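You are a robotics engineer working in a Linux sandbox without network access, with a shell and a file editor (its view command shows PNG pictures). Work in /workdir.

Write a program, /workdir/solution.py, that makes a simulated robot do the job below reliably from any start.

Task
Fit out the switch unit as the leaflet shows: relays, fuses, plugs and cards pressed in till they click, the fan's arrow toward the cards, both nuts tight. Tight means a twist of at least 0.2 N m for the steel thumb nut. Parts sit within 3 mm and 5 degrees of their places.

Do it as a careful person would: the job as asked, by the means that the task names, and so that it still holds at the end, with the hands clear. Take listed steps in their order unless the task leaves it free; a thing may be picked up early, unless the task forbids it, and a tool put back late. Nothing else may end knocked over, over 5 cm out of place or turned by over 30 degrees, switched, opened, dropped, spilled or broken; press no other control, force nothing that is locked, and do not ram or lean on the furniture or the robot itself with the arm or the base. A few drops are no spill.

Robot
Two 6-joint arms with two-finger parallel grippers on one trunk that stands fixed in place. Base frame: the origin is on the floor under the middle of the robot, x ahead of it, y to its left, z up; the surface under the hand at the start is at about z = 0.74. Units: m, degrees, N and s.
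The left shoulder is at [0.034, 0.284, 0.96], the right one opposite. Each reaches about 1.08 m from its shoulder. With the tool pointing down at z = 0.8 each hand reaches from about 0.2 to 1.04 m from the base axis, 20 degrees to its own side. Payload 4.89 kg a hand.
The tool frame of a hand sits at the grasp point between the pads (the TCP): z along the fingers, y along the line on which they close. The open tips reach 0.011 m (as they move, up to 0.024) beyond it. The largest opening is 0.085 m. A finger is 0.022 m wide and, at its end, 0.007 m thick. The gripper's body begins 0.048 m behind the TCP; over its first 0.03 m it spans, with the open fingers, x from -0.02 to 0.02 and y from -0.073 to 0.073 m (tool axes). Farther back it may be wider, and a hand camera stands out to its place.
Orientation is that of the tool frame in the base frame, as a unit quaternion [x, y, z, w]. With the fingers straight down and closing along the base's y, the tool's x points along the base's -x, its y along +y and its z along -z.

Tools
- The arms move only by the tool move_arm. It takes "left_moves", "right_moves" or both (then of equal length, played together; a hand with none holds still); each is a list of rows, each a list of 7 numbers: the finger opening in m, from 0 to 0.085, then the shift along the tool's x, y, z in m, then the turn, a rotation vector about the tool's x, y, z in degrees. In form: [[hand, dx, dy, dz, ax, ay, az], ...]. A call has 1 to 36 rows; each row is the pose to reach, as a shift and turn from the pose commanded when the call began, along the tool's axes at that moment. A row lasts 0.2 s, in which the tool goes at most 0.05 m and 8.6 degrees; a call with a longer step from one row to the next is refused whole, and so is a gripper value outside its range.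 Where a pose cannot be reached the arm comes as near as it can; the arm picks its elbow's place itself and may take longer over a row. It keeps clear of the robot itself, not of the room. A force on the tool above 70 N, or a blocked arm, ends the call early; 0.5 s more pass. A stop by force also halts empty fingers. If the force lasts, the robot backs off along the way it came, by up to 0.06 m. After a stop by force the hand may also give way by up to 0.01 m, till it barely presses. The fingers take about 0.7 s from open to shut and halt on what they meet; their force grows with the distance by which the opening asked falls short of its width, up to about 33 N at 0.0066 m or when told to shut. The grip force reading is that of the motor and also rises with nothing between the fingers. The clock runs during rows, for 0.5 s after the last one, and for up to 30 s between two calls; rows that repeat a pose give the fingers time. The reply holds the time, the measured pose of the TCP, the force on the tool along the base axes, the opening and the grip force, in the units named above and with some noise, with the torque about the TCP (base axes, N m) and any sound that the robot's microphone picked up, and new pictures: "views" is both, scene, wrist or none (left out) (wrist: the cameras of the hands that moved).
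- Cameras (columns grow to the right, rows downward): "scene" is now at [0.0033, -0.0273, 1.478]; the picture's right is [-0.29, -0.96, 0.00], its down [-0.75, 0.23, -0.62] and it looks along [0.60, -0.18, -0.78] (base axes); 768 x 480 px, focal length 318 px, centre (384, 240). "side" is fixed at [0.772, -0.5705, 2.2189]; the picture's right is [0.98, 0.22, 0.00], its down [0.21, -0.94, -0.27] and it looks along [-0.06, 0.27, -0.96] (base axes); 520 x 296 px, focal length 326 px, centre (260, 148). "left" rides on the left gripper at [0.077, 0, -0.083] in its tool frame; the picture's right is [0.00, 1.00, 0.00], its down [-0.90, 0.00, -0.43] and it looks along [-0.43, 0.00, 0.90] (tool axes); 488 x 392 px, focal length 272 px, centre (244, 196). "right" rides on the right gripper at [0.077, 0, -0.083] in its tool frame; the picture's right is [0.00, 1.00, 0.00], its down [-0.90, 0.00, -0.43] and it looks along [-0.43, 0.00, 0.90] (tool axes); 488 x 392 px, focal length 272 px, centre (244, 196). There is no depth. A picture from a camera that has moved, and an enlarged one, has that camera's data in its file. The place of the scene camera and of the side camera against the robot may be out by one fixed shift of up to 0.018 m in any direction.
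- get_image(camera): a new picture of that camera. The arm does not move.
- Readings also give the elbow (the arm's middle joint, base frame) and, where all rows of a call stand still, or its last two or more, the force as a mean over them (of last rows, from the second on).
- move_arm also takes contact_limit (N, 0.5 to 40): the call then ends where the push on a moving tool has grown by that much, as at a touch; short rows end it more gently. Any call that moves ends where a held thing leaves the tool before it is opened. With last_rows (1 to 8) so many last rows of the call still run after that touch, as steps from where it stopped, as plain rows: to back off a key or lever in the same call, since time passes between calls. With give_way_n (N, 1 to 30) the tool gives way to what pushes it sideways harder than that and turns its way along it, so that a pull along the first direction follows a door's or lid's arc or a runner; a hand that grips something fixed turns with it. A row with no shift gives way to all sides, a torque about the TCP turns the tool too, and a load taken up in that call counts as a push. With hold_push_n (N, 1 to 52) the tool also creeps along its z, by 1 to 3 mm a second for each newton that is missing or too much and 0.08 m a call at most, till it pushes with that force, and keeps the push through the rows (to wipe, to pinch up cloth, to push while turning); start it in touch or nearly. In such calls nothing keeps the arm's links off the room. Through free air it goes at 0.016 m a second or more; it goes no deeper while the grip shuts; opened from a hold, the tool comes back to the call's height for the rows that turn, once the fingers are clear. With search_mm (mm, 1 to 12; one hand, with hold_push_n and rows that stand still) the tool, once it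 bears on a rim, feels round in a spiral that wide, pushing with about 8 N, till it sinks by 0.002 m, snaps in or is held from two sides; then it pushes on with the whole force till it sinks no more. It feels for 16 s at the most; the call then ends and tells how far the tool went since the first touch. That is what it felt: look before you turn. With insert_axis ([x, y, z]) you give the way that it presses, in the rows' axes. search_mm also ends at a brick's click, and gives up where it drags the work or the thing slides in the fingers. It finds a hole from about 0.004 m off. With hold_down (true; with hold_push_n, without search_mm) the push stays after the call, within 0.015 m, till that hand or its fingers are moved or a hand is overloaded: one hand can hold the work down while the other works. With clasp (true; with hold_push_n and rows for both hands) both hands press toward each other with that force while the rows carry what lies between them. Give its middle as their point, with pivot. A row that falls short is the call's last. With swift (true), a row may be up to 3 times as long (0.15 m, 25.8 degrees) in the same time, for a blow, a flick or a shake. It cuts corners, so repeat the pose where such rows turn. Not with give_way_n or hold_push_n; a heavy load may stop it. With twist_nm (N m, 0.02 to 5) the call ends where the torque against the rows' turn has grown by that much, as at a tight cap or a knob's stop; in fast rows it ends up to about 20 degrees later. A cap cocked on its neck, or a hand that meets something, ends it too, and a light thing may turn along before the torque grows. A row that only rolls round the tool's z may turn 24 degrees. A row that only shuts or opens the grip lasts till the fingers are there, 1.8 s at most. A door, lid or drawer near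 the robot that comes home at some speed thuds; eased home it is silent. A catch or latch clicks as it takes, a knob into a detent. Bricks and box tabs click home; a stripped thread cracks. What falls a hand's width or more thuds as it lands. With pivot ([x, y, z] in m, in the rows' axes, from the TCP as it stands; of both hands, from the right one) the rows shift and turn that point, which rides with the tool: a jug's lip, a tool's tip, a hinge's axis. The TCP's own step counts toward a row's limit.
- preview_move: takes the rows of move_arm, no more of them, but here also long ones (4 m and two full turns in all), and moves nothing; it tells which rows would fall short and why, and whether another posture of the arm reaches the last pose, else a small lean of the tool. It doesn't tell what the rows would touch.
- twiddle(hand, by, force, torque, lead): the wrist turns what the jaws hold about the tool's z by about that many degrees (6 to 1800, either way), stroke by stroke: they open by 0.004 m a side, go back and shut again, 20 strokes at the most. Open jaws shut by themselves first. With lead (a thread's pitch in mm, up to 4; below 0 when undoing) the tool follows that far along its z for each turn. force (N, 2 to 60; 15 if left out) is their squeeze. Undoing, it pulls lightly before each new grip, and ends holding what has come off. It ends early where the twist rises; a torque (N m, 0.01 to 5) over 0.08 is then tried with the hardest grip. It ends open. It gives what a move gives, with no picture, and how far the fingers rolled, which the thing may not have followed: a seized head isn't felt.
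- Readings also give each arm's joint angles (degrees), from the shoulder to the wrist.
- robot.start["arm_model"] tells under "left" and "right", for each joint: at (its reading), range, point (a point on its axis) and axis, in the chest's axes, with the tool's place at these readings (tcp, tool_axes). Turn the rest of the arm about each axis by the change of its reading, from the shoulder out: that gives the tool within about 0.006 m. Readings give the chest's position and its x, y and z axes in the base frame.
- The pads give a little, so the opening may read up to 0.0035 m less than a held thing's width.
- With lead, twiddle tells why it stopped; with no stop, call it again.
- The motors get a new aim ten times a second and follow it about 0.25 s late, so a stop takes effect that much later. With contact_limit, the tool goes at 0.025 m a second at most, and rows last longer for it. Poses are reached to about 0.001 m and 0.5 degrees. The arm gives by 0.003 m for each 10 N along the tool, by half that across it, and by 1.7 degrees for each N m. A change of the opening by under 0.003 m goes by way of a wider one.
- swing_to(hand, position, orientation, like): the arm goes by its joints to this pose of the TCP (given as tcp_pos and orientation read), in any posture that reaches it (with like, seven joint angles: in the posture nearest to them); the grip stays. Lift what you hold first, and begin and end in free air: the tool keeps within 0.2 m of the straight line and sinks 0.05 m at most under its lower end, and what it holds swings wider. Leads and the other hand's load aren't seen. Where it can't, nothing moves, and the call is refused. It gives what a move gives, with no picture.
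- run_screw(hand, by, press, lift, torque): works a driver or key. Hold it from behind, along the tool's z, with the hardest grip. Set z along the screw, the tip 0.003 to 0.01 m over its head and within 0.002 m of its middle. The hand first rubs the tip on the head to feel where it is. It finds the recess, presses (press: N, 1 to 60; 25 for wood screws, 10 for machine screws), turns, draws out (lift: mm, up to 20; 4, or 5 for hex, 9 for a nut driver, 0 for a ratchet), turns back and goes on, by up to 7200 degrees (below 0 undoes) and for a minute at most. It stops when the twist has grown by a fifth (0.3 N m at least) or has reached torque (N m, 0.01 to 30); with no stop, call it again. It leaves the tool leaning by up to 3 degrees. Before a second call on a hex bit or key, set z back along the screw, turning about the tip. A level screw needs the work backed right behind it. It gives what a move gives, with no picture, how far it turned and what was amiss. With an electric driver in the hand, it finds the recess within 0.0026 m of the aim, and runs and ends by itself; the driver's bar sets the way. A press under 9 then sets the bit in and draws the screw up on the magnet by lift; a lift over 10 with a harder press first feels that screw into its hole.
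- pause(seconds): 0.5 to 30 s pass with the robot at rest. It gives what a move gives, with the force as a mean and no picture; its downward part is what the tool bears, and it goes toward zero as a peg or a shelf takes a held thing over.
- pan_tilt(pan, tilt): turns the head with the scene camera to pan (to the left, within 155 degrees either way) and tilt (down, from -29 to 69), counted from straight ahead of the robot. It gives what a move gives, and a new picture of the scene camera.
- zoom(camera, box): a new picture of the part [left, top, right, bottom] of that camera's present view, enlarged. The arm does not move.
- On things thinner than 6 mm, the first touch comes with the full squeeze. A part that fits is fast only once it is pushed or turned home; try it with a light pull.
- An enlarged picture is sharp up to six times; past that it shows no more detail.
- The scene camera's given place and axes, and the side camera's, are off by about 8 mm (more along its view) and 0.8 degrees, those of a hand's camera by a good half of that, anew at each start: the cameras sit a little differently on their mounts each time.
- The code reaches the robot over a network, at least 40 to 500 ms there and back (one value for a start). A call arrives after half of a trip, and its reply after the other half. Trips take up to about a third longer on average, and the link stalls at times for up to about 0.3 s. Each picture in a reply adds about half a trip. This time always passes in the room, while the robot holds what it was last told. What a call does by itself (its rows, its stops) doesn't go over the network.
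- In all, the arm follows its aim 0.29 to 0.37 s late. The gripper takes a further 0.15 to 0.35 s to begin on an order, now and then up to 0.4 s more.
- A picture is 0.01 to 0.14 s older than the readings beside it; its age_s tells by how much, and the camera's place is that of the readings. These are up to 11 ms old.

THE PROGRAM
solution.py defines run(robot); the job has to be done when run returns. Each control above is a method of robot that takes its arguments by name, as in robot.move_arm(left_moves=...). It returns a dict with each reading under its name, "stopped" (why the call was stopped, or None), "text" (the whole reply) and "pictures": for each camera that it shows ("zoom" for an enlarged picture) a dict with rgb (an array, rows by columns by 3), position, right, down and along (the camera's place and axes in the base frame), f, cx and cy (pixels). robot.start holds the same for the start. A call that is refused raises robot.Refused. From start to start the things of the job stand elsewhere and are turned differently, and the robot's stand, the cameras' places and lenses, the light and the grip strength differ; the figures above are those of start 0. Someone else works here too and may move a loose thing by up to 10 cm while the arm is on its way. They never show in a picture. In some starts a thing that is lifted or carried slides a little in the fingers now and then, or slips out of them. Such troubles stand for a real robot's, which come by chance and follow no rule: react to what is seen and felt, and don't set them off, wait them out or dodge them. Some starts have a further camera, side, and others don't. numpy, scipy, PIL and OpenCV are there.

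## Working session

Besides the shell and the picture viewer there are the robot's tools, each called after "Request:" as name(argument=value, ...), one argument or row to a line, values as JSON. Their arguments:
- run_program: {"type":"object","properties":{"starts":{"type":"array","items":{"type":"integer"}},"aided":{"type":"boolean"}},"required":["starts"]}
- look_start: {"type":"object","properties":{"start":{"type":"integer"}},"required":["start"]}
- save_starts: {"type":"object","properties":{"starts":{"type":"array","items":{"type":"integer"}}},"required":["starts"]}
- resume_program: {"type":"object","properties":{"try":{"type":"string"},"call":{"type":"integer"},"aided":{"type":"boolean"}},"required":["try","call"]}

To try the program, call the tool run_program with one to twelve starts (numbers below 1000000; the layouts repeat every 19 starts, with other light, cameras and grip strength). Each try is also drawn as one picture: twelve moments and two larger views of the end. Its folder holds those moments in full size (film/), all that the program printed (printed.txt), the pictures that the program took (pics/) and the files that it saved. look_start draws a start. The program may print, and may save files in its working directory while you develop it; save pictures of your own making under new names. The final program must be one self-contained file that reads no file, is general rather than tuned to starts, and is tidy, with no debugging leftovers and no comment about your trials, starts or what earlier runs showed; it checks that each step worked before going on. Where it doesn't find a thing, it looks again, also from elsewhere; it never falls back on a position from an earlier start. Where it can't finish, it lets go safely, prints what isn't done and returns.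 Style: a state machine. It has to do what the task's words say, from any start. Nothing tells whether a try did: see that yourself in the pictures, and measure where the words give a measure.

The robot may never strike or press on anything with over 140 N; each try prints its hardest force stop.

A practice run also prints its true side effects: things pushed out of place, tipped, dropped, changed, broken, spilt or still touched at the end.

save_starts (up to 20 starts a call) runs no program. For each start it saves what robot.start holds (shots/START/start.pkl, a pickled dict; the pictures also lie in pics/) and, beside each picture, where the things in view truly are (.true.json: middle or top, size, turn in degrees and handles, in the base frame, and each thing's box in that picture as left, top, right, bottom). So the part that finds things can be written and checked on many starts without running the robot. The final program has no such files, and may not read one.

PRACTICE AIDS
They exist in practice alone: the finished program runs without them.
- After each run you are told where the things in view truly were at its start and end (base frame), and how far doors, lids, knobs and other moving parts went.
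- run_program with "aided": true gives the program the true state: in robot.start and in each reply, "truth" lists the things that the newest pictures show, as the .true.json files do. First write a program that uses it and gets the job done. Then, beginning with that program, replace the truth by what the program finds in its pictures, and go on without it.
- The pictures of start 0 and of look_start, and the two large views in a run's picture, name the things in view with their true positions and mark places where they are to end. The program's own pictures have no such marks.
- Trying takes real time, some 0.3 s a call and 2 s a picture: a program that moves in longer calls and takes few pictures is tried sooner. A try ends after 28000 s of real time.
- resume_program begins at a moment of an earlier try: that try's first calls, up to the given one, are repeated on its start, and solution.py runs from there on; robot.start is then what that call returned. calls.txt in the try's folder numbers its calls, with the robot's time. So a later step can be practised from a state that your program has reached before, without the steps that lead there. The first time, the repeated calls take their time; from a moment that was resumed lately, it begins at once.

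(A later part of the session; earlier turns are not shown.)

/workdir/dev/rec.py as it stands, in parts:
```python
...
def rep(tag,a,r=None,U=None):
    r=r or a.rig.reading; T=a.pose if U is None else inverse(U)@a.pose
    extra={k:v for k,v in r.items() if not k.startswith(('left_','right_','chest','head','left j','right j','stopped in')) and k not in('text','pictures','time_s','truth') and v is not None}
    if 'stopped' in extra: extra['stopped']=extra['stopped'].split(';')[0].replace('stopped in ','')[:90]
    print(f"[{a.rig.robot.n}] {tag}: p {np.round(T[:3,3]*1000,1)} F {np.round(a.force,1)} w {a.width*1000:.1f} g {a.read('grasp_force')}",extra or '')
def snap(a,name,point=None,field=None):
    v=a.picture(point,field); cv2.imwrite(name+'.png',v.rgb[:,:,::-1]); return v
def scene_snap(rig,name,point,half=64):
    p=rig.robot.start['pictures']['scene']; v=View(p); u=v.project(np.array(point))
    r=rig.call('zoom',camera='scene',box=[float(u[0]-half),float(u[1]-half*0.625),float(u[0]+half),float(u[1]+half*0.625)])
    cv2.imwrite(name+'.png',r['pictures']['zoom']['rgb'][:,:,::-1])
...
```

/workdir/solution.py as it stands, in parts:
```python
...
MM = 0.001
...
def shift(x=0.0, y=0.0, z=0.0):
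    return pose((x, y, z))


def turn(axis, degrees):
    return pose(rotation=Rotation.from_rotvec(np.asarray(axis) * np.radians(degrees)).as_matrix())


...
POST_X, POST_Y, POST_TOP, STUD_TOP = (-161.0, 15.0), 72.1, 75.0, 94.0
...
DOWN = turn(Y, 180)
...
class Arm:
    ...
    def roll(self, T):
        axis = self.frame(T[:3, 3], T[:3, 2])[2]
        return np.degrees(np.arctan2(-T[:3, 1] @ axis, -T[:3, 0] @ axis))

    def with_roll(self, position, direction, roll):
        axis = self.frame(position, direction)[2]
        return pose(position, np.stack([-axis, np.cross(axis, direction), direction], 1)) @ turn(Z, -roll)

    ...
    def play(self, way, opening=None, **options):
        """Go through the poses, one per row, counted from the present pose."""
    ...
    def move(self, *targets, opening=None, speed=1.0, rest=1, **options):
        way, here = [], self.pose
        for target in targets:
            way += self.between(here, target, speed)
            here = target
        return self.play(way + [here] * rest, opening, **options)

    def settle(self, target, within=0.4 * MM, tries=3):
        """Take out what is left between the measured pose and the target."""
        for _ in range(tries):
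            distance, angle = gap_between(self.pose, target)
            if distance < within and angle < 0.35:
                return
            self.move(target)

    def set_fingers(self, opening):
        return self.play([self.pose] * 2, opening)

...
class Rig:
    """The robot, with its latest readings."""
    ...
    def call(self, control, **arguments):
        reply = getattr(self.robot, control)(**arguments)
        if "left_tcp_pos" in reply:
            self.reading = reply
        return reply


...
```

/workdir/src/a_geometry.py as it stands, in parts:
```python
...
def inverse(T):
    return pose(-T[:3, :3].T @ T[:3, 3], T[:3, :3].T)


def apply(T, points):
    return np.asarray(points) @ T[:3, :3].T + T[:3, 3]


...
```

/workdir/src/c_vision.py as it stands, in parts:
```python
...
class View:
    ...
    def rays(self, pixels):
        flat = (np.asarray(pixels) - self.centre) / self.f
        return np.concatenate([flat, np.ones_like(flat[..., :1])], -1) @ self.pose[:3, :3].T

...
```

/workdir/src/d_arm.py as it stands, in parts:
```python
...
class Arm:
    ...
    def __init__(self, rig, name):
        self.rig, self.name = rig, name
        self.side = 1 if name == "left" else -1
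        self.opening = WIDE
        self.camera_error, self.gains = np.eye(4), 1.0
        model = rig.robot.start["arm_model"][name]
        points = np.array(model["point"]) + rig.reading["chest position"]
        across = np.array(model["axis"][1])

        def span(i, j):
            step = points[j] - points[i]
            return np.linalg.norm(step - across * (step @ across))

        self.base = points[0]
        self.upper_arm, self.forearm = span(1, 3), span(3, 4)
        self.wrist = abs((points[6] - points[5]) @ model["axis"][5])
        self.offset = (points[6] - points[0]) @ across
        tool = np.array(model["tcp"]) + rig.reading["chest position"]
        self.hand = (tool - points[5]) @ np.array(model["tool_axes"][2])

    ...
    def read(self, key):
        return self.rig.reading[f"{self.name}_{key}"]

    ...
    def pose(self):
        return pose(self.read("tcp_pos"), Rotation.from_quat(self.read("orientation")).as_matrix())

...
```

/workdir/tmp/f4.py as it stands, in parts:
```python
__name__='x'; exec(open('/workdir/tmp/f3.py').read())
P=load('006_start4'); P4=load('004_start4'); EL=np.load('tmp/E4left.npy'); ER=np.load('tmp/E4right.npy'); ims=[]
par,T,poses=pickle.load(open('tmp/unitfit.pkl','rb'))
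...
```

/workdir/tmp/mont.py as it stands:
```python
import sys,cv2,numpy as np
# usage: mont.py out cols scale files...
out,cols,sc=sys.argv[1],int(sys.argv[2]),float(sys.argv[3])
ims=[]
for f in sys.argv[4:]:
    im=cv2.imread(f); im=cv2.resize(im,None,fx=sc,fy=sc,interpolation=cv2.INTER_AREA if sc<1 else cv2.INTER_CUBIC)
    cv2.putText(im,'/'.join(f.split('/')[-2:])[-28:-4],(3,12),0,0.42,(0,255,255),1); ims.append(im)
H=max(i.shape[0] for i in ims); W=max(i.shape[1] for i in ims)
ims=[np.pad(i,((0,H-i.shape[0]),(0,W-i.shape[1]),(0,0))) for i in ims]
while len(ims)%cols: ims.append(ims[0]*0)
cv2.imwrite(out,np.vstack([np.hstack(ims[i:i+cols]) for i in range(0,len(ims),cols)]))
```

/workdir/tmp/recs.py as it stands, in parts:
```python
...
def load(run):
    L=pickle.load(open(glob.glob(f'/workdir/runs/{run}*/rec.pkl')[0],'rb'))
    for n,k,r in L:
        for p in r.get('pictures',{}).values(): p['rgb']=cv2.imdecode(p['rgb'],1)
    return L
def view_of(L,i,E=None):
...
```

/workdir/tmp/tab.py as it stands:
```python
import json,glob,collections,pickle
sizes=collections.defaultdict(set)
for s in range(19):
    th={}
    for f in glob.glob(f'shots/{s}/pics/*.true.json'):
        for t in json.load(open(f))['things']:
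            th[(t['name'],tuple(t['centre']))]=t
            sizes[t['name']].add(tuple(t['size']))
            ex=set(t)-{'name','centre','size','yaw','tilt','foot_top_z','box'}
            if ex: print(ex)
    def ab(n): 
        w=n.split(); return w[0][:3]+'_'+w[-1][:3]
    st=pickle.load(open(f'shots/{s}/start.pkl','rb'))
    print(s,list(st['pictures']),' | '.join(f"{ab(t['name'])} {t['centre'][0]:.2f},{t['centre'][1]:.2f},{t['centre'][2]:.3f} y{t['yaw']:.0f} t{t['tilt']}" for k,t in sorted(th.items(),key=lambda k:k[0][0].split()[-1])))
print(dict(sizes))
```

View /workdir/tmp/a.png

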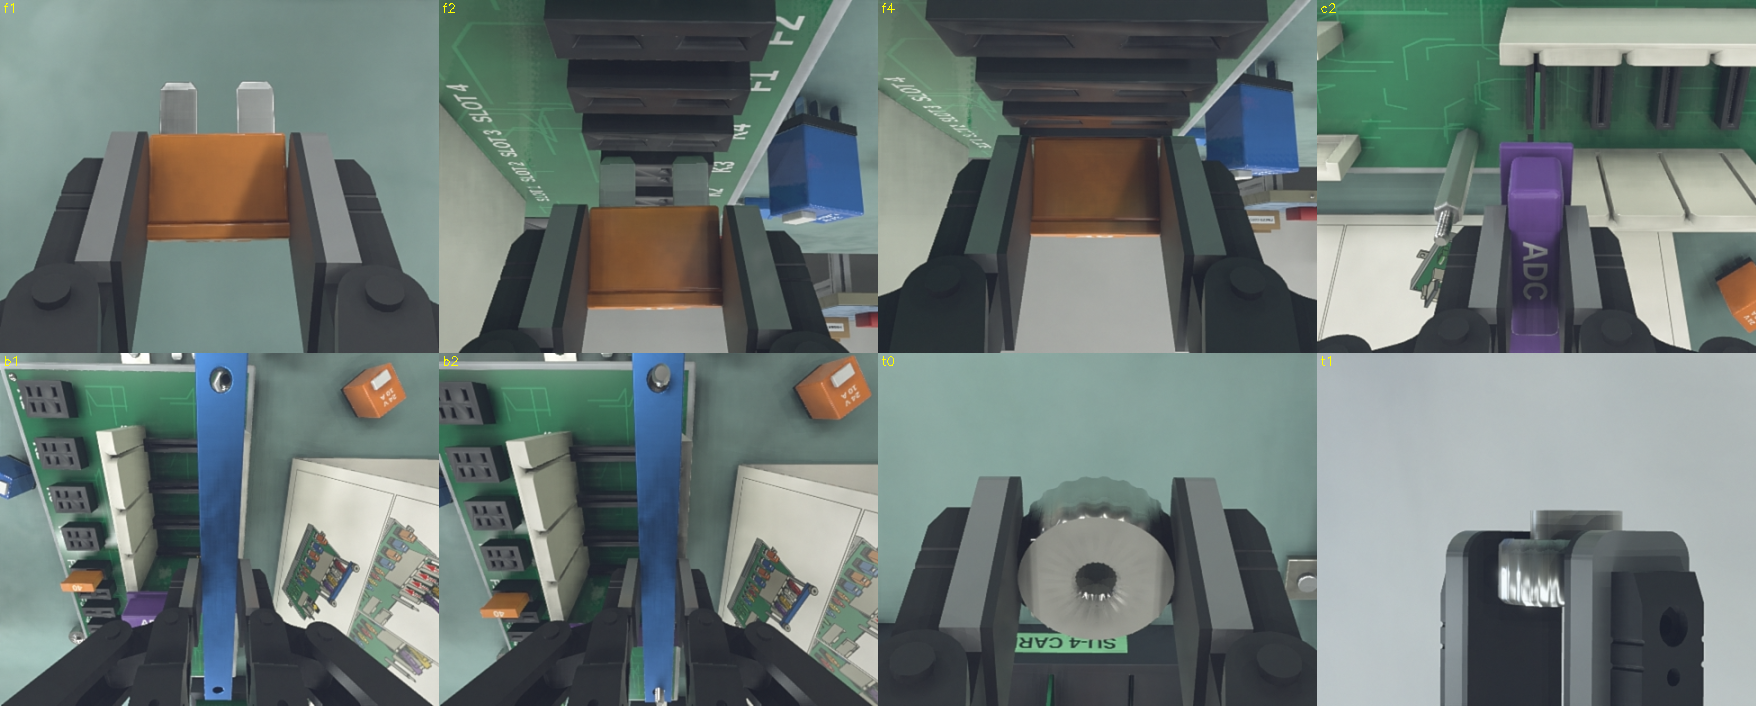

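```bash
cd /workdir; tail -5 runs/009_start4/calls.txt; cat > tmp/g1.py <<'E'
exec(open('/workdir/tmp/recs.py').read())
L=load('009'); E=np.load('tmp/E4right.npy')
v=view_of(L,69,E); Ti=inverse(v.tool); eye=apply(Ti,v.pose[:3,3])
pts=np.array([(1019,578),(1174,578),(1096,517),(1096,638),(1076,581),(1117,581),(1096,563),(1096,600)]); pts=(pts-[878,353])/0.9
for z in (0.0107,0.0117,0.0127):
    r=v.rays(pts)@v.tool[:3,:3]; P=eye+r*((z-eye[2])/r[:,2:]); print(z,(P[:,:2]*1000).round(1).tolist())
s=L[0][2]; open('dev/start4.py','w').write('ARM_MODEL='+repr(s['arm_model'])+'\nLENS='+repr({c:{k:(float(p[k]) if k!='rgb' else p[k].shape) for k in('f','cx','cy','rgb')} for c,p in s['pictures'].items()})+'\n')
E
python3 tmp/g1.py; cat dev/start4.py | cut -c1-300
```

```text
69 137.4 s zoom
70 139.8 s move_arm
71 144.2 s move_arm
72 144.3 s zoom
73 144.4 s get_image
0.0107 [[-1.0, -12.9], [-0.8, 12.0], [11.0, -0.6], [-13.7, -0.5], [-1.5, -3.7], [-1.5, 2.9], [2.1, -0.5], [-5.4, -0.5]]
0.0117 [[-1.8, -13.0], [-1.6, 12.1], [10.3, -0.6], [-14.6, -0.5], [-2.4, -3.8], [-2.3, 2.9], [1.3, -0.5], [-6.3, -0.5]]
0.0127 [[-2.7, -13.1], [-2.5, 12.3], [9.6, -0.6], [-15.6, -0.5], [-3.2, -3.8], [-3.2, 2.9], [0.5, -0.5], [-7.2, -0.5]]
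ARM_MODEL={'left': {'at': [11.8, 10.24, 0.0, 82.81, 93.06, 90.0, 11.82], 'range': [[-170.0, 170.0], [-95.0, 112.0], [0.0, 0.0], [2.0, 164.0], [-66.0, 273.0], [-170.0, 170.0], [-175.0, 175.0]], 'point': [[0.06, 0.42, 0.0], [0.0318, 0.2849, 0.0], [0.0318, 0.2849, 0.0], [0.1326, 0.3977, 0.4182], [0.515
LENS={'scene': {'f': 314.1, 'cx': 384.0, 'cy': 240.0, 'rgb': (480, 768, 3)}, 'right': {'f': 271.9, 'cx': 244.0, 'cy': 196.0, 'rgb': (392, 488, 3)}, 'left': {'f': 271.9, 'cx': 244.0, 'cy': 196.0, 'rgb': (392, 488, 3)}, 'side': {'f': 386.5, 'cx': 260.0, 'cy': 148.0, 'rgb': (296, 520, 3)}}
```

```bash
cd /workdir; cat > dev/e8.py <<'E'
def main(robot):
    import os
    print('files',os.getcwd(),os.path.exists('/workdir/shots/4/start.pkl'),os.listdir('.'),list(robot.start.keys())[:40], os.cpu_count())
    robot.start={**robot.start,'arm_model':ARM_MODEL,'pictures':{c:{**p,'rgb':np.zeros(p['rgb'],np.uint8)} for c,p in LENS.items()}}
    rig=Rig(robot); a=rig.right; b=rig.left; a.opening=0; b.opening=0.04
    b.move(shift(0.45,0.3,1.2)@DOWN,shift(0.45,0.6,1.1)@DOWN)
    U=shift(0.7549,-0.0007,0.7703)@turn(Z,-90)
    stud=apply(U,[POST_X[1]*MM,POST_Y*MM,0]); N=shift(-0.0023,0,0.0277)
    def at(h,roll,N=N): return a.with_roll(stud+Z*h,-Z,roll)@inverse(N)
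    def info(tag,r):
        rep(tag,a,r,U); print('    roll',round(a.roll(a.pose)),'tq',a.read('wrist_torque'))
    a.move(at(0.15,160),at(0.101,160)); a.settle(at(0.101,160)); info('over',None); snap(a,'t0',stud+Z*0.1,0.07)
    r=a.move(at(0.088,160),contact_limit=2,rest=0); info('touch',r)
    r=a.play([a.pose]*5,hold_push_n=3); info('push',r)
    def spin(deg,N,**o):
        n=int(np.ceil(abs(deg)/20)); rows=[[a.opening,0,0,0,0,0,deg*(i+1)/n] for i in range(n)]
        return rig.call('move_arm',right_moves=rows,**({'pivot':[float(v) for v in N]} if N is not None else {}),**o)
    for k in range(2):
        r=spin(160,N[:3,3],hold_push_n=3); info('spin',r)
    snap(a,'t1',stud+Z*0.1,0.07)
    a.set_fingers(0.036); info('open',None); snap(a,'t2',stud+Z*0.1,0.07)
    for k in range(3):
        r=rig.call('twiddle',hand='right',by=720,force=15,torque=0.3,lead=1.0); info('twiddle',r); print(r['time_s'])
        if r['stopped']: break
    snap(a,'t3',stud+Z*0.1,0.07); scene_snap(rig,'scene',stud+Z*0.09,32)
E
cat src/[a-d]_*.py dev/rec.py dev/start4.py dev/e8.py > solution.py
```

```text
(no output)
```

Request:
resume_program(
  try="009_start4",
  call=71,
  aided=true,
)

```text
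start 4: the program crashed; ended at 328 s after 17 calls; force stops 0; side effects: none; picture: runs/010_start4/film.png
truly, at the start (base frame, m): black fan cassette middle [0.728, -0.496, 0.77], turned -135.0 degrees; grey air filter middle [0.832, -0.385, 0.774], turned -90.0 degrees; blue retaining bar middle [0.692, -0.336, 0.745], turned -89.0 degrees; orange relay middle [0.867, 0.207, 0.763], turned -5.0 degrees; blue relay middle [0.637, 0.094, 0.763], turned 60.0 degrees; orange relay middle [0.941, 0.163, 0.763], turned -139.0 degrees; blue relay middle [0.588, 0.416, 0.763], turned 179.0 degrees; orange blade fuse middle [0.553, 0.038, 0.744], turned 24.0 degrees; red blade fuse middle [0.643, 0.409, 0.744], turned 152.0 degrees; yellow blade fuse middle [0.796, 0.202, 0.744], turned -88.0 degrees; blue blade fuse middle [0.636, 0.264, 0.744], turned 2.0 degrees; long link plug middle [0.896, 0.341, 0.758], turned -32.0 degrees; short link plug middle [0.572, 0.16, 0.758], turned -119.0 degrees; medium link plug middle [0.893, 0.409, 0.758], turned 30.0 degrees; red plug-in card middle [0.832, -0.312, 0.789], turned -90.0 degrees; white plug-in card middle [0.832, -0.349, 0.789], turned -90.0 degrees
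truly, at the end (base frame, m): grey air filter middle [0.832, -0.385, 0.774], turned -90.0 degrees; blue retaining bar middle [0.825, 0.071, 0.851], turned -90.0 degrees; orange relay middle [0.867, 0.207, 0.763], turned -5.0 degrees; blue relay middle [0.637, 0.094, 0.763], turned 60.0 degrees; orange relay middle [0.941, 0.163, 0.763], turned -139.0 degrees; blue relay middle [0.588, 0.416, 0.763], turned 179.0 degrees; orange blade fuse middle [0.697, 0.003, 0.79], turned 90.0 degrees; red blade fuse middle [0.643, 0.409, 0.744], turned 152.0 degrees; yellow blade fuse middle [0.796, 0.202, 0.744], turned -88.0 degrees; blue blade fuse middle [0.636, 0.264, 0.744], turned 2.0 degrees; long link plug middle [0.896, 0.341, 0.758], turned -32.0 degrees; short link plug middle [0.572, 0.16, 0.758], turned -119.0 degrees; medium link plug middle [0.893, 0.409, 0.758], turned 30.0 degrees; red plug-in card middle [0.832, -0.312, 0.789], turned -90.0 degrees; white plug-in card middle [0.832, -0.349, 0.789], turned -90.0 degrees; yellow plug-in card middle [0.832, -0.238, 0.789], turned -90.0 degrees
p_pos', 'left_orientation', 'left_force', 'left_wrist_torque', 'left_grip_width', 'left_grasp_force', 'left_joint angles', 'left_elbow', 'right_tcp_pos', 'right_orientation', 'right_force', 'right_wrist_torque', 'right_grip_width', 'right_grasp_force', 'right_joint angles', 'right_elbow', "left joints allow a turn about the tool's z of", 'chest position', 'chest axes', 'head pan, tilt', 'truth', 'pictures', 'arm_model'] 2
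[5] over: p [ 15.2  73.8 129.1] F [ 0.9 -0.3  0. ] w 26.0 g 36.1 
    roll 160 tq [-0.04, 0.0, -0.01]
[7] touch: p [ 14.9  74.3 119.8] F [0.2 0.3 1.1] w 26.0 g 35.6 {'stopped': 'row 1 (right hand): the force on the tool changed by as much as was asked'}
    roll 160 tq [0.06, 0.0, -0.01]
[8] push: p [ 14.9  74.4 119.8] F [-2.5 -0.3  1.7] w 26.0 g 35.8 
    roll 160 tq [-0.02, 0.0, -0.03]
[9] spin: p [ 16.1  68.4 119.5] F [-6.7 -0.8  2. ] w 26.0 g 36.3 
    roll 0 tq [-0.03, 0.17, 0.0]
[10] spin: p [ 13.1  73.7 118.8] F [-2.1  2.2  1.6] w 26.0 g 36.3 
    roll -160 tq [0.03, -0.02, 0.0]
[12] open: p [ 14.2  74.4 118.1] F [-0.4  0.2  0.5] w 36.1 g 0.1 
    roll -160 tq [0.0, 0.01, 0.0]
[14] twiddle: p [ 15.2  71.1 117.7] F [-0.   0.1 -0. ] w 40.6 g 0.1 {'fingers rolled': 720.0, 'strokes': 6}
    roll 21 tq [-0.01, 0.03, 0.0]
233.2
[15] twiddle: p [ 15.1  71.3 116.9] F [-0. -0. -0.] w 40.6 g 0.0 {'fingers rolled': 720.0, 'strokes': 6}
    roll 21 tq [-0.03, -0.01, 0.0]
288.1
[16] twiddle: p [ 14.7  71.6 116. ] F [ 0.2 -0.1 -0.2] w 39.8 g 0.0 {'stopped': 'the twist at the wrist rose to the torque asked for', 'fingers rolled': 421.0, 'strokes': 5}
    roll 12 tq [0.0, -0.03, 0.04]
328.3
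Traceback (most recent call last):
  File "solution.py", line 617, in run
    try: main(r)
         ~~~~^^^
  File "solution.py", line 645, in main
    snap(a,'t3',stud+Z*0.1,0.07); scene_snap(rig,'scene',stud+Z*0.09,32)
                                  ~~~~~~~~~~^^^^^^^^^^^^^^^^^^^^^^^^^^^^
  File "solution.py", line 612, in scene_snap
    p=rig.robot.start['pictures']['scene']; v=View(p); u=v.project(np.array(point))
                                              ~~~~^^^
  File "solution.py", line 232, in __init__
    axes = np.stack([picture["right"], picture["down"], picture["along"]], 1)
                     ~~~~~~~^^^^^^^^^
KeyError: 'right'
```

```bash
cd /workdir; head -c 500 runs/010_start4/printed.txt; echo; cd runs/010_start4; ls; cat calls.txt | tail -18; python3 ../../tmp/mont.py ../../tmp/a.png 4 0.9 t0.png t1.png t2.png t3.png; python3 - <<'E'
import pickle
L=pickle.load(open('rec.pkl','rb'))
print(L[0][2].get('pictures',{}).keys())
print([ (n,round(r.get('real',0),1)) for n,k,r in L])
print(L[16][2]['text'][-420:])
E
```

```text
files /workdir/runs/010_start4 True ['.link', 'solution.py', 'printed.txt'] ['stopped', 'text', 'time_s', 'left_tcp_pos', 'left_orientation', 'left_force', 'left_wrist_torque', 'left_grip_width', 'left_grasp_force', 'left_joint angles', 'left_elbow', 'right_tcp_pos', 'right_orientation', 'right_force', 'right_wrist_torque', 'right_grip_width', 'right_grasp_force', 'right_joint angles', 'right_elbow', "left joints allow a turn about the tool's z of", 'chest position', 'chest axes', 'head pan, til
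calls.txt
film
film.png
pics
printed.txt
rec.pkl
solution.py
t0.png
t1.png
t2.png
t3.png
71 144.2 s move_arm
72 149.2 s move_arm
73 154.9 s move_arm
74 156.1 s move_arm
75 157.3 s move_arm
76 158.4 s move_arm
77 158.5 s zoom
78 160.0 s move_arm
79 161.8 s move_arm
80 164.4 s move_arm
81 166.8 s move_arm
82 166.8 s zoom
83 168.4 s move_arm
84 168.5 s zoom
85 233.2 s twiddle
86 288.1 s twiddle
87 328.3 s twiddle
88 328.3 s zoom
dict_keys([])
[('start', 0), ('move_arm', 4.8), ('move_arm', 5.9), ('move_arm', 1.5), ('move_arm', 1.2), ('move_arm', 1.4), ('zoom', 0.6), ('move_arm', 1.3), ('move_arm', 1.6), ('move_arm', 3.3), ('move_arm', 2.8), ('zoom', 0.7), ('move_arm', 0.9), ('zoom', 0.5), ('twiddle', 42.6), ('twiddle', 39.8), ('twiddle', 29.3), ('zoom', 0.8)]
 -0.24]
right_wrist_torque: [0.0, -0.03, 0.04]
right_grip_width: 0.0398
right_grasp_force: 0.0
right_joint angles: [18.9, 60.6, 0.0, 35.1, 94.7, 89.9, -12.2]
right_elbow: [0.4088, -0.2949, 1.1681]
chest position: [-0.0, -0.0, 0.9599]
chest axes: [[1.0, 0.0, 0.0], [0.0, 1.0, 0.0], [0.0, 0.0, 1.0]]
head pan, tilt: [-5.3, 46.1]
fingers rolled: 421.0
strokes: 5
stopped: the twist at the wrist rose to the torque asked for
```

View /workdir/tmp/a.png

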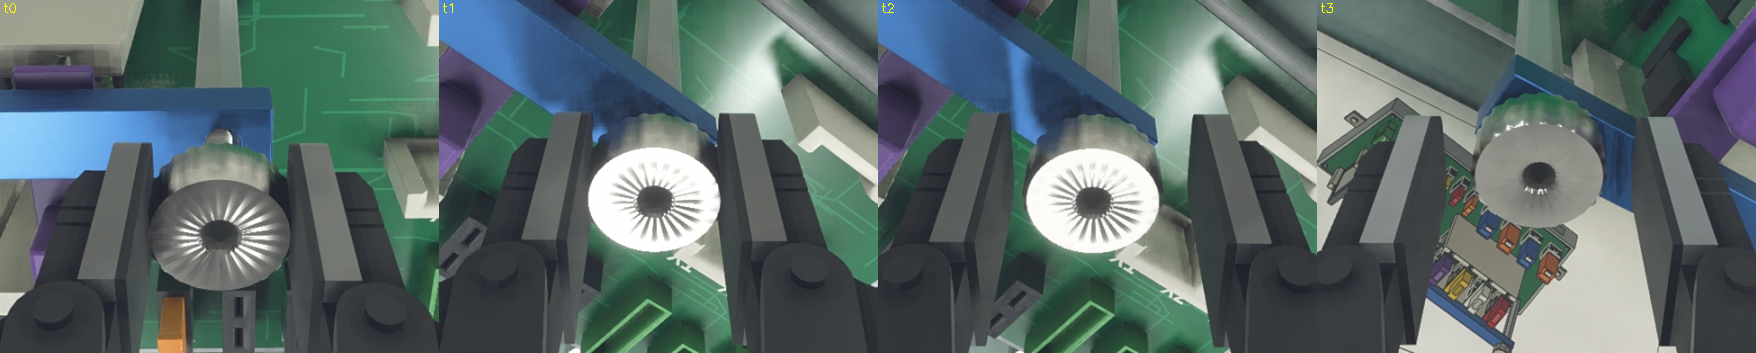

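```bash
cd /workdir/runs; for d in 003*; do echo $d $(stat -c %y $d/solution.py | cut -c12-21) $(stat -c %y $d/printed.txt | cut -c12-21) $(stat -c %y $d/film.png | cut -c12-21) $(tail -1 $d/calls.txt); done; for d in 008* 009* 010*; do echo $d $(stat -c %y $d/solution.py | cut -c12-21) $(stat -c %y $d/printed.txt | cut -c12-21) $(stat -c %y $d/film.png | cut -c12-21) $(tail -1 $d/calls.txt); done; nproc; ps aux | head -20; cd ..; python3 tmp/tab.py | head -50
```

```text
003_start1 19:19:33.2 19:19:33.5 00:00:00.0 4 6.7 s zoom
003_start1005 19:18:45.1 19:18:45.4 00:00:00.0 4 7.6 s zoom
003_start12 19:19:32.4 19:19:32.7 00:00:00.0 4 7.7 s zoom
003_start19 19:19:33.5 19:19:33.8 00:00:00.0 4 8.8 s zoom
003_start2 19:18:45.3 19:18:45.6 00:00:00.0 4 7.8 s zoom
003_start3 19:18:45.5 19:18:45.9 00:00:00.0 4 7.1 s zoom
003_start38 19:18:48.0 19:18:48.3 00:00:00.0 4 7.4 s zoom
003_start7 19:19:32.3 19:19:32.6 00:00:00.0 4 8.0 s zoom
008_start4 19:51:04.9 19:58:20.4 00:00:00.0 125 279.0 s zoom
009_start4 20:04:02.4 20:07:27.0 00:00:00.0 73 144.4 s get_image
010_start4 20:57:31.2 21:01:50.2 00:00:00.0 88 328.3 s zoom
2
USER       PID %CPU %MEM    VSZ   RSS TTY      STAT START   TIME COMMAND
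root         1  0.2  0.3  65188 12732 ?        S<Ll 19:05   0:20 /process_api --firecracker-init --addr 0.0.0.0:2024 --max-ws-buffer-size 32768 --block-local-connections --log-vsock-port 5002 --control-vsock-port 5001 --listen-vsock-port 2024 --tcp-readiness-only --auth-required
root         2  0.0  0.0      0     0 ?        S    19:05   0:00 [kthreadd]
root         3  0.0  0.0      0     0 ?        S    19:05   0:00 [pool_workqueue_release]
root         4  0.0  0.0      0     0 ?        I<   19:05   0:00 [kworker/R-rcu_gp]
root         5  0.0  0.0      0     0 ?        I<   19:05   0:00 [kworker/R-sync_wq]
root         6  0.0  0.0      0     0 ?        I<   19:05   0:00 [kworker/R-kvfree_rcu_reclaim]
root         7  0.0  0.0      0     0 ?        I<   19:05   0:00 [kworker/R-slub_flushwq]
root         8  0.0  0.0      0     0 ?        I<   19:05   0:00 [kworker/R-netns]
root        10  0.0  0.0      0     0 ?        I<   19:05   0:00 [kworker/0:0H-kblockd]
root        13  0.0  0.0      0     0 ?        I<   19:05   0:00 [kworker/R-mm_percpu_wq]
root        14  0.0  0.0      0     0 ?        S    19:05   0:00 [ksoftirqd/0]
root        15  0.0  0.0      0     0 ?        I    19:05   0:00 [rcu_preempt]
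root        16  0.0  0.0      0     0 ?        S    19:05   0:00 [rcu_exp_par_gp_kthread_worker/0]
root        17  0.0  0.0      0     0 ?        S    19:05   0:00 [rcu_exp_gp_kthread_worker]
root        18  0.0  0.0      0     0 ?        S    19:05   0:00 [migration/0]
root        19  0.0  0.0      0     0 ?        I<   19:05   0:00 [kworker/R-vmap_drain]
root        20  0.0  0.0      0     0 ?        I<   19:05   0:00 [kworker/R-vmap_drain_helpers]
root        21  0.0  0.0      0     0 ?        S    19:05   0:00 [cpuhp/0]
root        22  0.0  0.0      0     0 ?        S    19:05   0:00 [cpuhp/1]
0 ['scene', 'right', 'left', 'side'] blu_bar 0.59,-0.65,0.745 y36 t0 | red_car 0.69,-0.46,0.789 y-111 t1 | whi_car 0.67,-0.50,0.789 y-111 t1 | bla_cas 0.57,-0.23,0.770 y25 t0 | gre_fil 0.66,-0.53,0.774 y-111 t0 | ora_fus 0.98,0.10,0.744 y27 t88 | red_fus 0.55,-0.02,0.744 y-29 t88 | yel_fus 0.57,0.29,0.744 y164 t88 | blu_fus 0.70,0.05,0.748 y-84 t69 | lon_plu 0.47,0.20,0.758 y13 t0 | sho_plu 0.78,0.04,0.758 y-61 t0 | med_plu 0.56,0.05,0.758 y-5 t0 | ora_rel 0.86,0.02,0.763 y-25 t0 | blu_rel 0.70,0.31,0.751 y-95 t90 | ora_rel 0.92,0.17,0.763 y-118 t0 | blu_rel 0.83,0.22,0.763 y-147 t0
1 ['scene', 'right', 'left', 'side'] blu_bar 0.64,-0.08,0.745 y-93 t0 | red_car 0.75,-0.12,0.789 y-93 t1 | whi_car 0.75,-0.16,0.789 y-93 t1 | bla_cas 0.47,0.07,0.770 y-35 t0 | gre_fil 0.75,-0.19,0.774 y-93 t0 | ora_fus 0.54,0.65,0.744 y74 t88 | red_fus 0.83,0.37,0.744 y153 t88 | yel_fus 0.57,0.34,0.744 y63 t88 | blu_fus 0.70,0.69,0.744 y4 t88 | lon_plu 0.79,0.46,0.758 y131 t0 | sho_plu 0.87,0.51,0.758 y153 t0 | med_plu 0.58,0.46,0.758 y101 t0 | ora_rel 0.44,0.48,0.763 y-141 t0 | blu_rel 0.88,0.56,0.763 y27 t0 | ora_rel 0.54,0.57,0.763 y-81 t0 | blu_rel 0.56,0.20,0.763 y47 t0
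2 ['scene', 'right', 'left', 'side'] blu_bar 0.65,-0.40,0.745 y-72 t0 | red_car 0.77,-0.42,0.789 y-93 t1 | whi_car 0.77,-0.46,0.789 y-93 t1 | bla_cas 0.53,-0.33,0.770 y-61 t0 | gre_fil 0.77,-0.49,0.774 y-93 t0 | ora_fus 0.70,0.21,0.744 y151 t88 | red_fus 0.54,0.06,0.744 y-43 t88 | yel_fus 0.56,0.13,0.744 y67 t88 | blu_fus 0.67,0.37,0.762 y-95 t0 | lon_plu 0.81,0.17,0.758 y-155 t0 | sho_plu 0.93,0.31,0.758 y-36 t0 | med_plu 0.85,0.15,0.758 y165 t0 | ora_rel 0.49,0.21,0.763 y-91 t0 | blu_rel 0.51,0.14,0.763 y-14 t0 | ora_rel 0.73,0.15,0.763 y19 t0 | blu_rel 0.60,-0.01,0.763 y1 t0
3 ['scene', 'right', 'left', 'side'] blu_bar 0.60,-0.44,0.745 y-77 t0 | red_car 0.70,-0.48,0.789 y-94 t1 | whi_car 0.70,-0.52,0.789 y-94 t1 | bla_cas 0.45,-0.38,0.770 y111 t0 | gre_fil 0.70,-0.55,0.774 y-94 t0 | ora_fus 0.43,-0.01,0.744 y50 t88 | red_fus 0.54,0.00,0.744 y-178 t88 | yel_fus 0.54,-0.06,0.744 y111 t88 | blu_fus 0.55,0.31,0.744 y-152 t88 | lon_plu 0.49,0.17,0.758 y-132 t0 | sho_plu 0.52,0.27,0.758 y-67 t0 | med_plu 0.90,0.09,0.758 y-81 t0 | ora_rel 0.83,0.06,0.763 y153 t0 | blu_rel 0.78,0.27,0.763 y-28 t0 | ora_rel 0.78,0.03,0.763 y157 t0 | blu_rel 0.49,0.11,0.763 y32 t0
4 ['scene', 'right', 'left', 'side'] blu_bar 0.69,-0.34,0.745 y-89 t0 | red_car 0.83,-0.31,0.789 y-90 t1 | whi_car 0.83,-0.35,0.789 y-90 t1 | bla_cas 0.73,-0.50,0.770 y-135 t0 | gre_fil 0.83,-0.39,0.774 y-90 t0 | ora_fus 0.55,0.04,0.744 y24 t88 | red_fus 0.64,0.41,0.744 y152 t88 | yel_fus 0.80,0.20,0.744 y-88 t88 | blu_fus 0.64,0.26,0.744 y2 t88 | lon_plu 0.90,0.34,0.758 y-32 t0 | sho_plu 0.57,0.16,0.758 y-119 t0 | med_plu 0.89,0.41,0.758 y30 t0 | ora_rel 0.87,0.21,0.763 y-5 t0 | blu_rel 0.64,0.09,0.763 y60 t0 | ora_rel 0.94,0.16,0.763 y-139 t0 | blu_rel 0.59,0.42,0.763 y179 t0
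5 ['scene', 'right', 'left', 'side'] blu_bar 0.59,-0.29,0.745 y-81 t0 | red_car 0.71,-0.26,0.789 y-84 t1 | whi_car 0.71,-0.30,0.789 y-84 t1 | bla_cas 0.53,-0.30,0.770 y-18 t0 | gre_fil 0.72,-0.34,0.774 y-84 t0 | ora_fus 0.50,0.06,0.744 y-131 t88 | red_fus 0.60,0.27,0.744 y-20 t88 | yel_fus 0.47,0.36,0.744 y-45 t88 | blu_fus 0.72,0.25,0.744 y51 t88 | lon_plu 0.83,0.50,0.758 y-97 t0 | sho_plu 0.49,0.27,0.758 y-174 t0 | med_plu 0.86,0.43,0.758 y-10 t0 | ora_rel 0.54,0.35,0.763 y39 t0 | blu_rel 0.48,0.15,0.763 y-109 t0 | ora_rel 0.50,0.51,0.763 y-156 t0 | blu_rel 0.49,0.21,0.763 y-55 t0
6 ['scene', 'right', 'left', 'side'] blu_bar 0.59,-0.30,0.745 y-93 t0 | red_car 0.71,-0.28,0.789 y-88 t1 | whi_car 0.71,-0.32,0.789 y-88 t1 | bla_cas 0.47,-0.27,0.770 y78 t0 | gre_fil 0.72,-0.35,0.774 y-88 t0 | ora_fus 0.89,0.40,0.744 y91 t88 | red_fus 0.64,0.25,0.749 y-24 t106 | yel_fus 0.54,0.10,0.744 y-9 t88 | blu_fus 0.54,0.17,0.744 y-144 t88 | lon_plu 0.89,0.29,0.758 y140 t0 | sho_plu 0.86,0.35,0.758 y138 t0 | med_plu 0.84,0.25,0.758 y177 t0 | ora_rel 0.52,0.41,0.763 y-20 t0 | blu_rel 0.61,0.51,0.763 y65 t0 | ora_rel 0.47,0.14,0.763 y-132 t0 | blu_rel 0.41,0.25,0.763 y131 t0
7 ['scene', 'right', 'left', 'side'] blu_bar 0.61,-0.42,0.745 y-84 t0 | red_car 0.71,-0.34,0.789 y-101 t1 | whi_car 0.70,-0.38,0.789 y-101 t1 | bla_cas 0.46,-0.51,0.770 y57 t0 | gre_fil 0.70,-0.42,0.774 y-101 t0 | ora_fus 0.45,0.10,0.744 y-51 t88 | red_fus 0.44,0.28,0.744 y119 t88 | yel_fus 0.82,0.10,0.744 y-123 t88 | blu_fus 0.48,-0.03,0.744 y-102 t88 | lon_plu 0.80,0.22,0.758 y-66 t0 | sho_plu 0.63,0.14,0.758 y-44 t0 | med_plu 0.79,0.27,0.758 y76 t0 | ora_rel 0.71,0.41,0.763 y-1 t0 | blu_rel 0.36,0.17,0.763 y-80 t0 | ora_rel 0.85,0.28,0.763 y163 t0 | blu_rel 0.54,-0.05,0.763 y72 t0
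8 ['scene', 'right', 'left', 'side'] blu_bar 0.80,-0.52,0.745 y-177 t0 | red_car 0.75,-0.38,0.789 y-69 t1 | whi_car 0.76,-0.42,0.789 y-69 t1 | bla_cas 0.52,-0.06,0.770 y178 t0 | gre_fil 0.78,-0.45,0.774 y-69 t0 | ora_fus 0.60,0.14,0.744 y176 t88 | red_fus 0.46,0.01,0.744 y35 t88 | yel_fus 0.51,0.41,0.744 y-45 t88 | blu_fus 0.60,0.33,0.744 y176 t88 | lon_plu 0.56,0.03,0.758 y116 t0 | sho_plu 0.85,0.39,0.758 y48 t0 | med_plu 0.42,0.19,0.758 y-95 t0 | ora_rel 0.66,0.14,0.754 y-92 t90 | blu_rel 0.82,0.14,0.763 y-97 t0 | ora_rel 0.47,0.07,0.763 y154 t0 | blu_rel 0.95,0.13,0.763 y-113 t0
9 ['scene', 'right', 'left', 'side'] blu_bar 0.59,-0.44,0.745 y-6 t0 | red_car 0.76,-0.34,0.789 y-90 t1 | whi_car 0.76,-0.37,0.789 y-90 t1 | bla_cas 0.46,-0.36,0.770 y-54 t0 | gre_fil 0.76,-0.41,0.774 y-90 t0 | ora_fus 0.49,0.28,0.744 y-1 t88 | red_fus 0.45,0.11,0.744 y64 t88 | yel_fus 0.88,0.29,0.744 y-161 t88 | blu_fus 0.75,0.20,0.744 y-169 t88 | lon_plu 0.54,0.07,0.758 y130 t0 | sho_plu 0.56,0.39,0.758 y55 t0 | med_plu 0.58,0.45,0.758 y155 t0 | ora_rel 0.87,0.21,0.763 y-22 t0 | blu_rel 0.94,0.29,0.763 y116 t0 | ora_rel 0.86,0.43,0.763 y-176 t0 | blu_rel 0.59,0.12,0.763 y-99 t0
10 ['scene', 'right', 'left', 'side'] blu_bar 0.59,-0.43,0.745 y179 t0 | red_car 0.77,-0.30,0.789 y-98 t1 | whi_car 0.76,-0.34,0.789 y-98 t1 | bla_cas 0.53,-0.12,0.770 y-141 t0 | gre_fil 0.76,-0.37,0.774 y-98 t0 | ora_fus 0.57,0.34,0.744 y19 t88 | red_fus 0.85,0.26,0.744 y131 t88 | yel_fus 0.81,0.21,0.744 y23 t88 | blu_fus 0.49,0.28,0.744 y122 t88 | lon_plu 0.85,0.38,0.758 y56 t0 | sho_plu 0.55,0.42,0.758 y37 t0 | med_plu 0.56,0.17,0.758 y-104 t0 | ora_rel 0.68,0.23,0.759 y-89 t61 | blu_rel 0.55,0.22,0.763 y-27 t0 | ora_rel 0.94,0.35,0.763 y-155 t0 | blu_rel 0.86,0.18,0.763 y113 t0
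11 ['scene', 'right', 'left', 'side'] blu_bar 0.44,-0.43,0.745 y-11 t0 | red_car 0.72,-0.30,0.789 y-97 t1 | whi_car 0.72,-0.33,0.789 y-97 t1 | bla_cas 0.47,-0.11,0.770 y58 t0 | gre_fil 0.71,-0.37,0.774 y-97 t0 | ora_fus 0.48,0.02,0.744 y40 t88 | red_fus 0.67,0.20,0.747 y-149 t88 | yel_fus 0.84,0.34,0.744 y-112 t88 | blu_fus 0.58,0.20,0.744 y-18 t88 | lon_plu 0.88,0.15,0.758 y52 t0 | sho_plu 0.42,0.07,0.758 y10 t0 | med_plu 0.45,0.36,0.758 y-166 t0 | ora_rel 0.85,0.24,0.763 y-143 t0 | blu_rel 0.47,0.26,0.763 y-163 t0 | ora_rel 0.58,0.45,0.763 y-116 t0 | blu_rel 0.45,0.21,0.763 y-56 t0
12 ['scene', 'right', 'left', 'side'] blu_bar 0.56,-0.49,0.745 y68 t0 | red_car 0.72,-0.36,0.789 y-86 t1 | whi_car 0.72,-0.40,0.789 y-86 t1 | bla_cas 0.65,-0.21,0.770 y-15 t0 | gre_fil 0.72,-0.44,0.774 y-86 t0 | ora_fus 0.50,0.09,0.744 y171 t88 | red_fus 0.53,0.30,0.744 y-166 t88 | yel_fus 0.70,0.20,0.747 y-81 t70 | blu_fus 0.61,0.36,0.744 y106 t88 | lon_plu 0.60,0.01,0.758 y-167 t0 | sho_plu 0.55,0.10,0.758 y168 t0 | med_plu 0.95,0.34,0.758 y-159 t0 | ora_rel 0.46,0.38,0.763 y39 t0 | blu_rel 0.47,0.15,0.763 y-158 t0 | ora_rel 0.87,0.20,0.763 y161 t0 | blu_rel 0.82,0.19,0.763 y123 t0
13 ['scene', 'right', 'left', 'side'] blu_bar 0.42,-0.25,0.745 y104 t0 | red_car 0.71,-0.35,0.789 y-110 t1 | whi_car 0.70,-0.38,0.789 y-110 t1 | bla_cas 0.86,-0.38,0.770 y-152 t0 | gre_fil 0.69,-0.42,0.774 y-110 t0 | ora_fus 0.96,0.17,0.744 y-145 t88 | red_fus 0.60,0.40,0.744 y-83 t88 | yel_fus 0.82,-0.05,0.744 y179 t88 | blu_fus 0.52,0.09,0.744 y-30 t88 | lon_plu 0.51,0.40,0.758 y125 t0 | sho_plu 0.59,0.14,0.758 y37 t0 | med_plu 0.68,0.22,0.747 y135 t90 | ora_rel 0.87,0.17,0.763 y40 t0 | blu_rel 0.88,0.23,0.763 y12 t0 | ora_rel 0.52,0.29,0.763 y-125 t0 | blu_rel 0.90,0.41,0.763 y-6 t0
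14 ['scene', 'right', 'left', 'side'] blu_bar 0.68,-0.40,0.745 y-90 t0 | red_car 0.76,-0.36,0.789 y-87 t1 | whi_car 0.76,-0.40,0.789 y-87 t1 | bla_cas 0.63,-0.44,0.770 y-171 t0 | gre_fil 0.76,-0.43,0.774 y-87 t0 | ora_fus 0.88,0.41,0.744 y130 t88 | red_fus 0.72,0.41,0.744 y-135 t88 | yel_fus 0.76,0.15,0.744 y172 t88 | blu_fus 0.53,0.21,0.744 y98 t88 | lon_plu 0.55,0.38,0.758 y81 t0 | sho_plu 0.87,0.27,0.758 y169 t0 | med_plu 0.45,0.15,0.758 y51 t0 | ora_rel 0.57,0.15,0.763 y59 t0 | blu_rel 0.84,0.16,0.763 y53 t0 | ora_rel 0.91,0.32,0.763 y-86 t0 | blu_rel 0.53,0.33,0.763 y159 t0
15 ['scene', 'right', 'left', 'side'] blu_bar 0.51,-0.20,0.745 y82 t0 | red_car 0.75,-0.29,0.789 y-81 t1 | whi_car 0.75,-0.32,0.789 y-81 t1 | bla_cas 0.62,-0.44,0.770 y153 t0 | gre_fil 0.76,-0.36,0.774 y-81 t0 | ora_fus 0.87,0.34,0.744 y-139 t88 | red_fus 0.56,0.32,0.744 y159 t88 | yel_fus 0.64,0.26,0.744 y81 t88 | blu_fus 0.53,0.18,0.744 y-165 t88 | lon_plu 0.54,0.49,0.758 y44 t0 | sho_plu 0.84,0.17,0.758 y66 t0 | med_plu 0.89,0.21,0.758 y-175 t0 | ora_rel 0.86,0.48,0.763 y128 t0 | blu_rel 0.55,0.39,0.763 y-80 t0 | ora_rel 0.91,0.40,0.763 y-116 t0 | blu_rel 0.90,0.26,0.763 y38 t0
16 ['scene', 'right', 'left', 'side'] blu_bar 0.68,-0.38,0.745 y-102 t0 | red_car 0.82,-0.38,0.789 y-92 t1 | whi_car 0.82,-0.42,0.789 y-92 t1 | bla_cas 0.60,-0.07,0.770 y-132 t0 | gre_fil 0.82,-0.46,0.774 y-92 t0 | ora_fus 0.62,0.13,0.744 y136 t88 | red_fus 0.55,0.33,0.744 y118 t88 | yel_fus 0.70,0.38,0.744 y-97 t88 | blu_fus 0.63,0.33,0.744 y-74 t88 | lon_plu 0.54,0.03,0.758 y178 t0 | sho_plu 0.70,0.41,0.758 y21 t0 | med_plu 0.91,0.39,0.758 y138 t0 | ora_rel 0.88,0.18,0.763 y-130 t0 | blu_rel 0.51,0.20,0.763 y49 t0 | ora_rel 0.75,0.40,0.763 y-17 t0 | blu_rel 0.60,0.19,0.763 y-148 t0
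17 ['scene', 'right', 'left', 'side'] blu_bar 0.66,-0.42,0.745 y-91 t0 | red_car 0.81,-0.35,0.789 y-93 t1 | whi_car 0.81,-0.38,0.789 y-93 t1 | yel_car 0.82,-0.27,0.789 y-93 t1 | bla_cas 0.65,-0.20,0.770 y-113 t0 | gre_fil 0.81,-0.42,0.774 y-93 t0 | red_fus 0.74,0.45,0.744 y77 t88 | yel_fus 0.57,0.12,0.744 y-95 t88 | blu_fus 0.62,0.20,0.744 y-172 t88 | lon_plu 0.50,0.40,0.758 y123 t0 | sho_plu 0.64,0.10,0.758 y121 t0 | med_plu 0.63,0.15,0.758 y180 t0 | ora_rel 0.83,0.20,0.763 y71 t0 | blu_rel 0.61,0.30,0.763 y141 t0 | ora_rel 0.99,0.39,0.763 y104 t0 | blu_rel 0.98,0.21,0.763 y89 t0
18 ['scene', 'right', 'left', 'side'] blu_bar 0.42,-0.37,0.745 y-89 t0 | red_car 0.67,-0.53,0.789 y-94 t1 | whi_car 0.67,-0.56,0.789 y-94 t1 | bla_cas 0.47,-0.16,0.770 y128 t0 | gre_fil 0.66,-0.60,0.774 y-94 t0 | ora_fus 0.52,-0.05,0.744 y99 t88 | red_fus 0.47,0.08,0.744 y165 t88 | yel_fus 0.73,0.05,0.744 y-1 t88 | blu_fus 0.43,-0.06,0.744 y-25 t88 | lon_plu 0.79,0.06,0.758 y-130 t0 | sho_plu 0.62,0.05,0.758 y-28 t0 | med_plu 0.71,0.07,0.749 y172 t90 | ora_rel 0.79,0.01,0.763 y-64 t0 | blu_rel 0.45,0.00,0.763 y-154 t0 | ora_rel 0.82,0.20,0.763 y-175 t0 | blu_rel 0.82,0.28,0.763 y44 t0
{'black fan cassette': {(0.025, 0.06, 0.06)}, 'grey air filter': {(0.008, 0.06, 0.06)}, 'blue retaining bar': {(0.198, 0.018, 0.01)}, 'orange relay': {(0.022, 0.028, 0.047)}, 'blue relay': {(0.022, 0.028, 0.047)}, 'orange blade fuse': {(0.009, 0.029, 0.033)}, 'red blade fuse': {(0.009, 0.029, 0.033)}, 'yellow blade fuse': {(0.009, 0.029, 0.033)}, 'blue blade fuse': {(0.009, 0.029, 0.033)}, 'long link plug': {(0.014, 0.046, 0.037)}, 'short link plug': {(0.014, 0.023, 0.037)}, 'medium link plug': {(0.014, 0.03, 0.037)}, 'red plug-in card': {(0.018, 0.08, 0.091)}, 'white plug-in card': {(0.018, 0.08, 0.091)}, 'yellow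 plug-in card': {(0.018, 0.08, 0.091)}}
```

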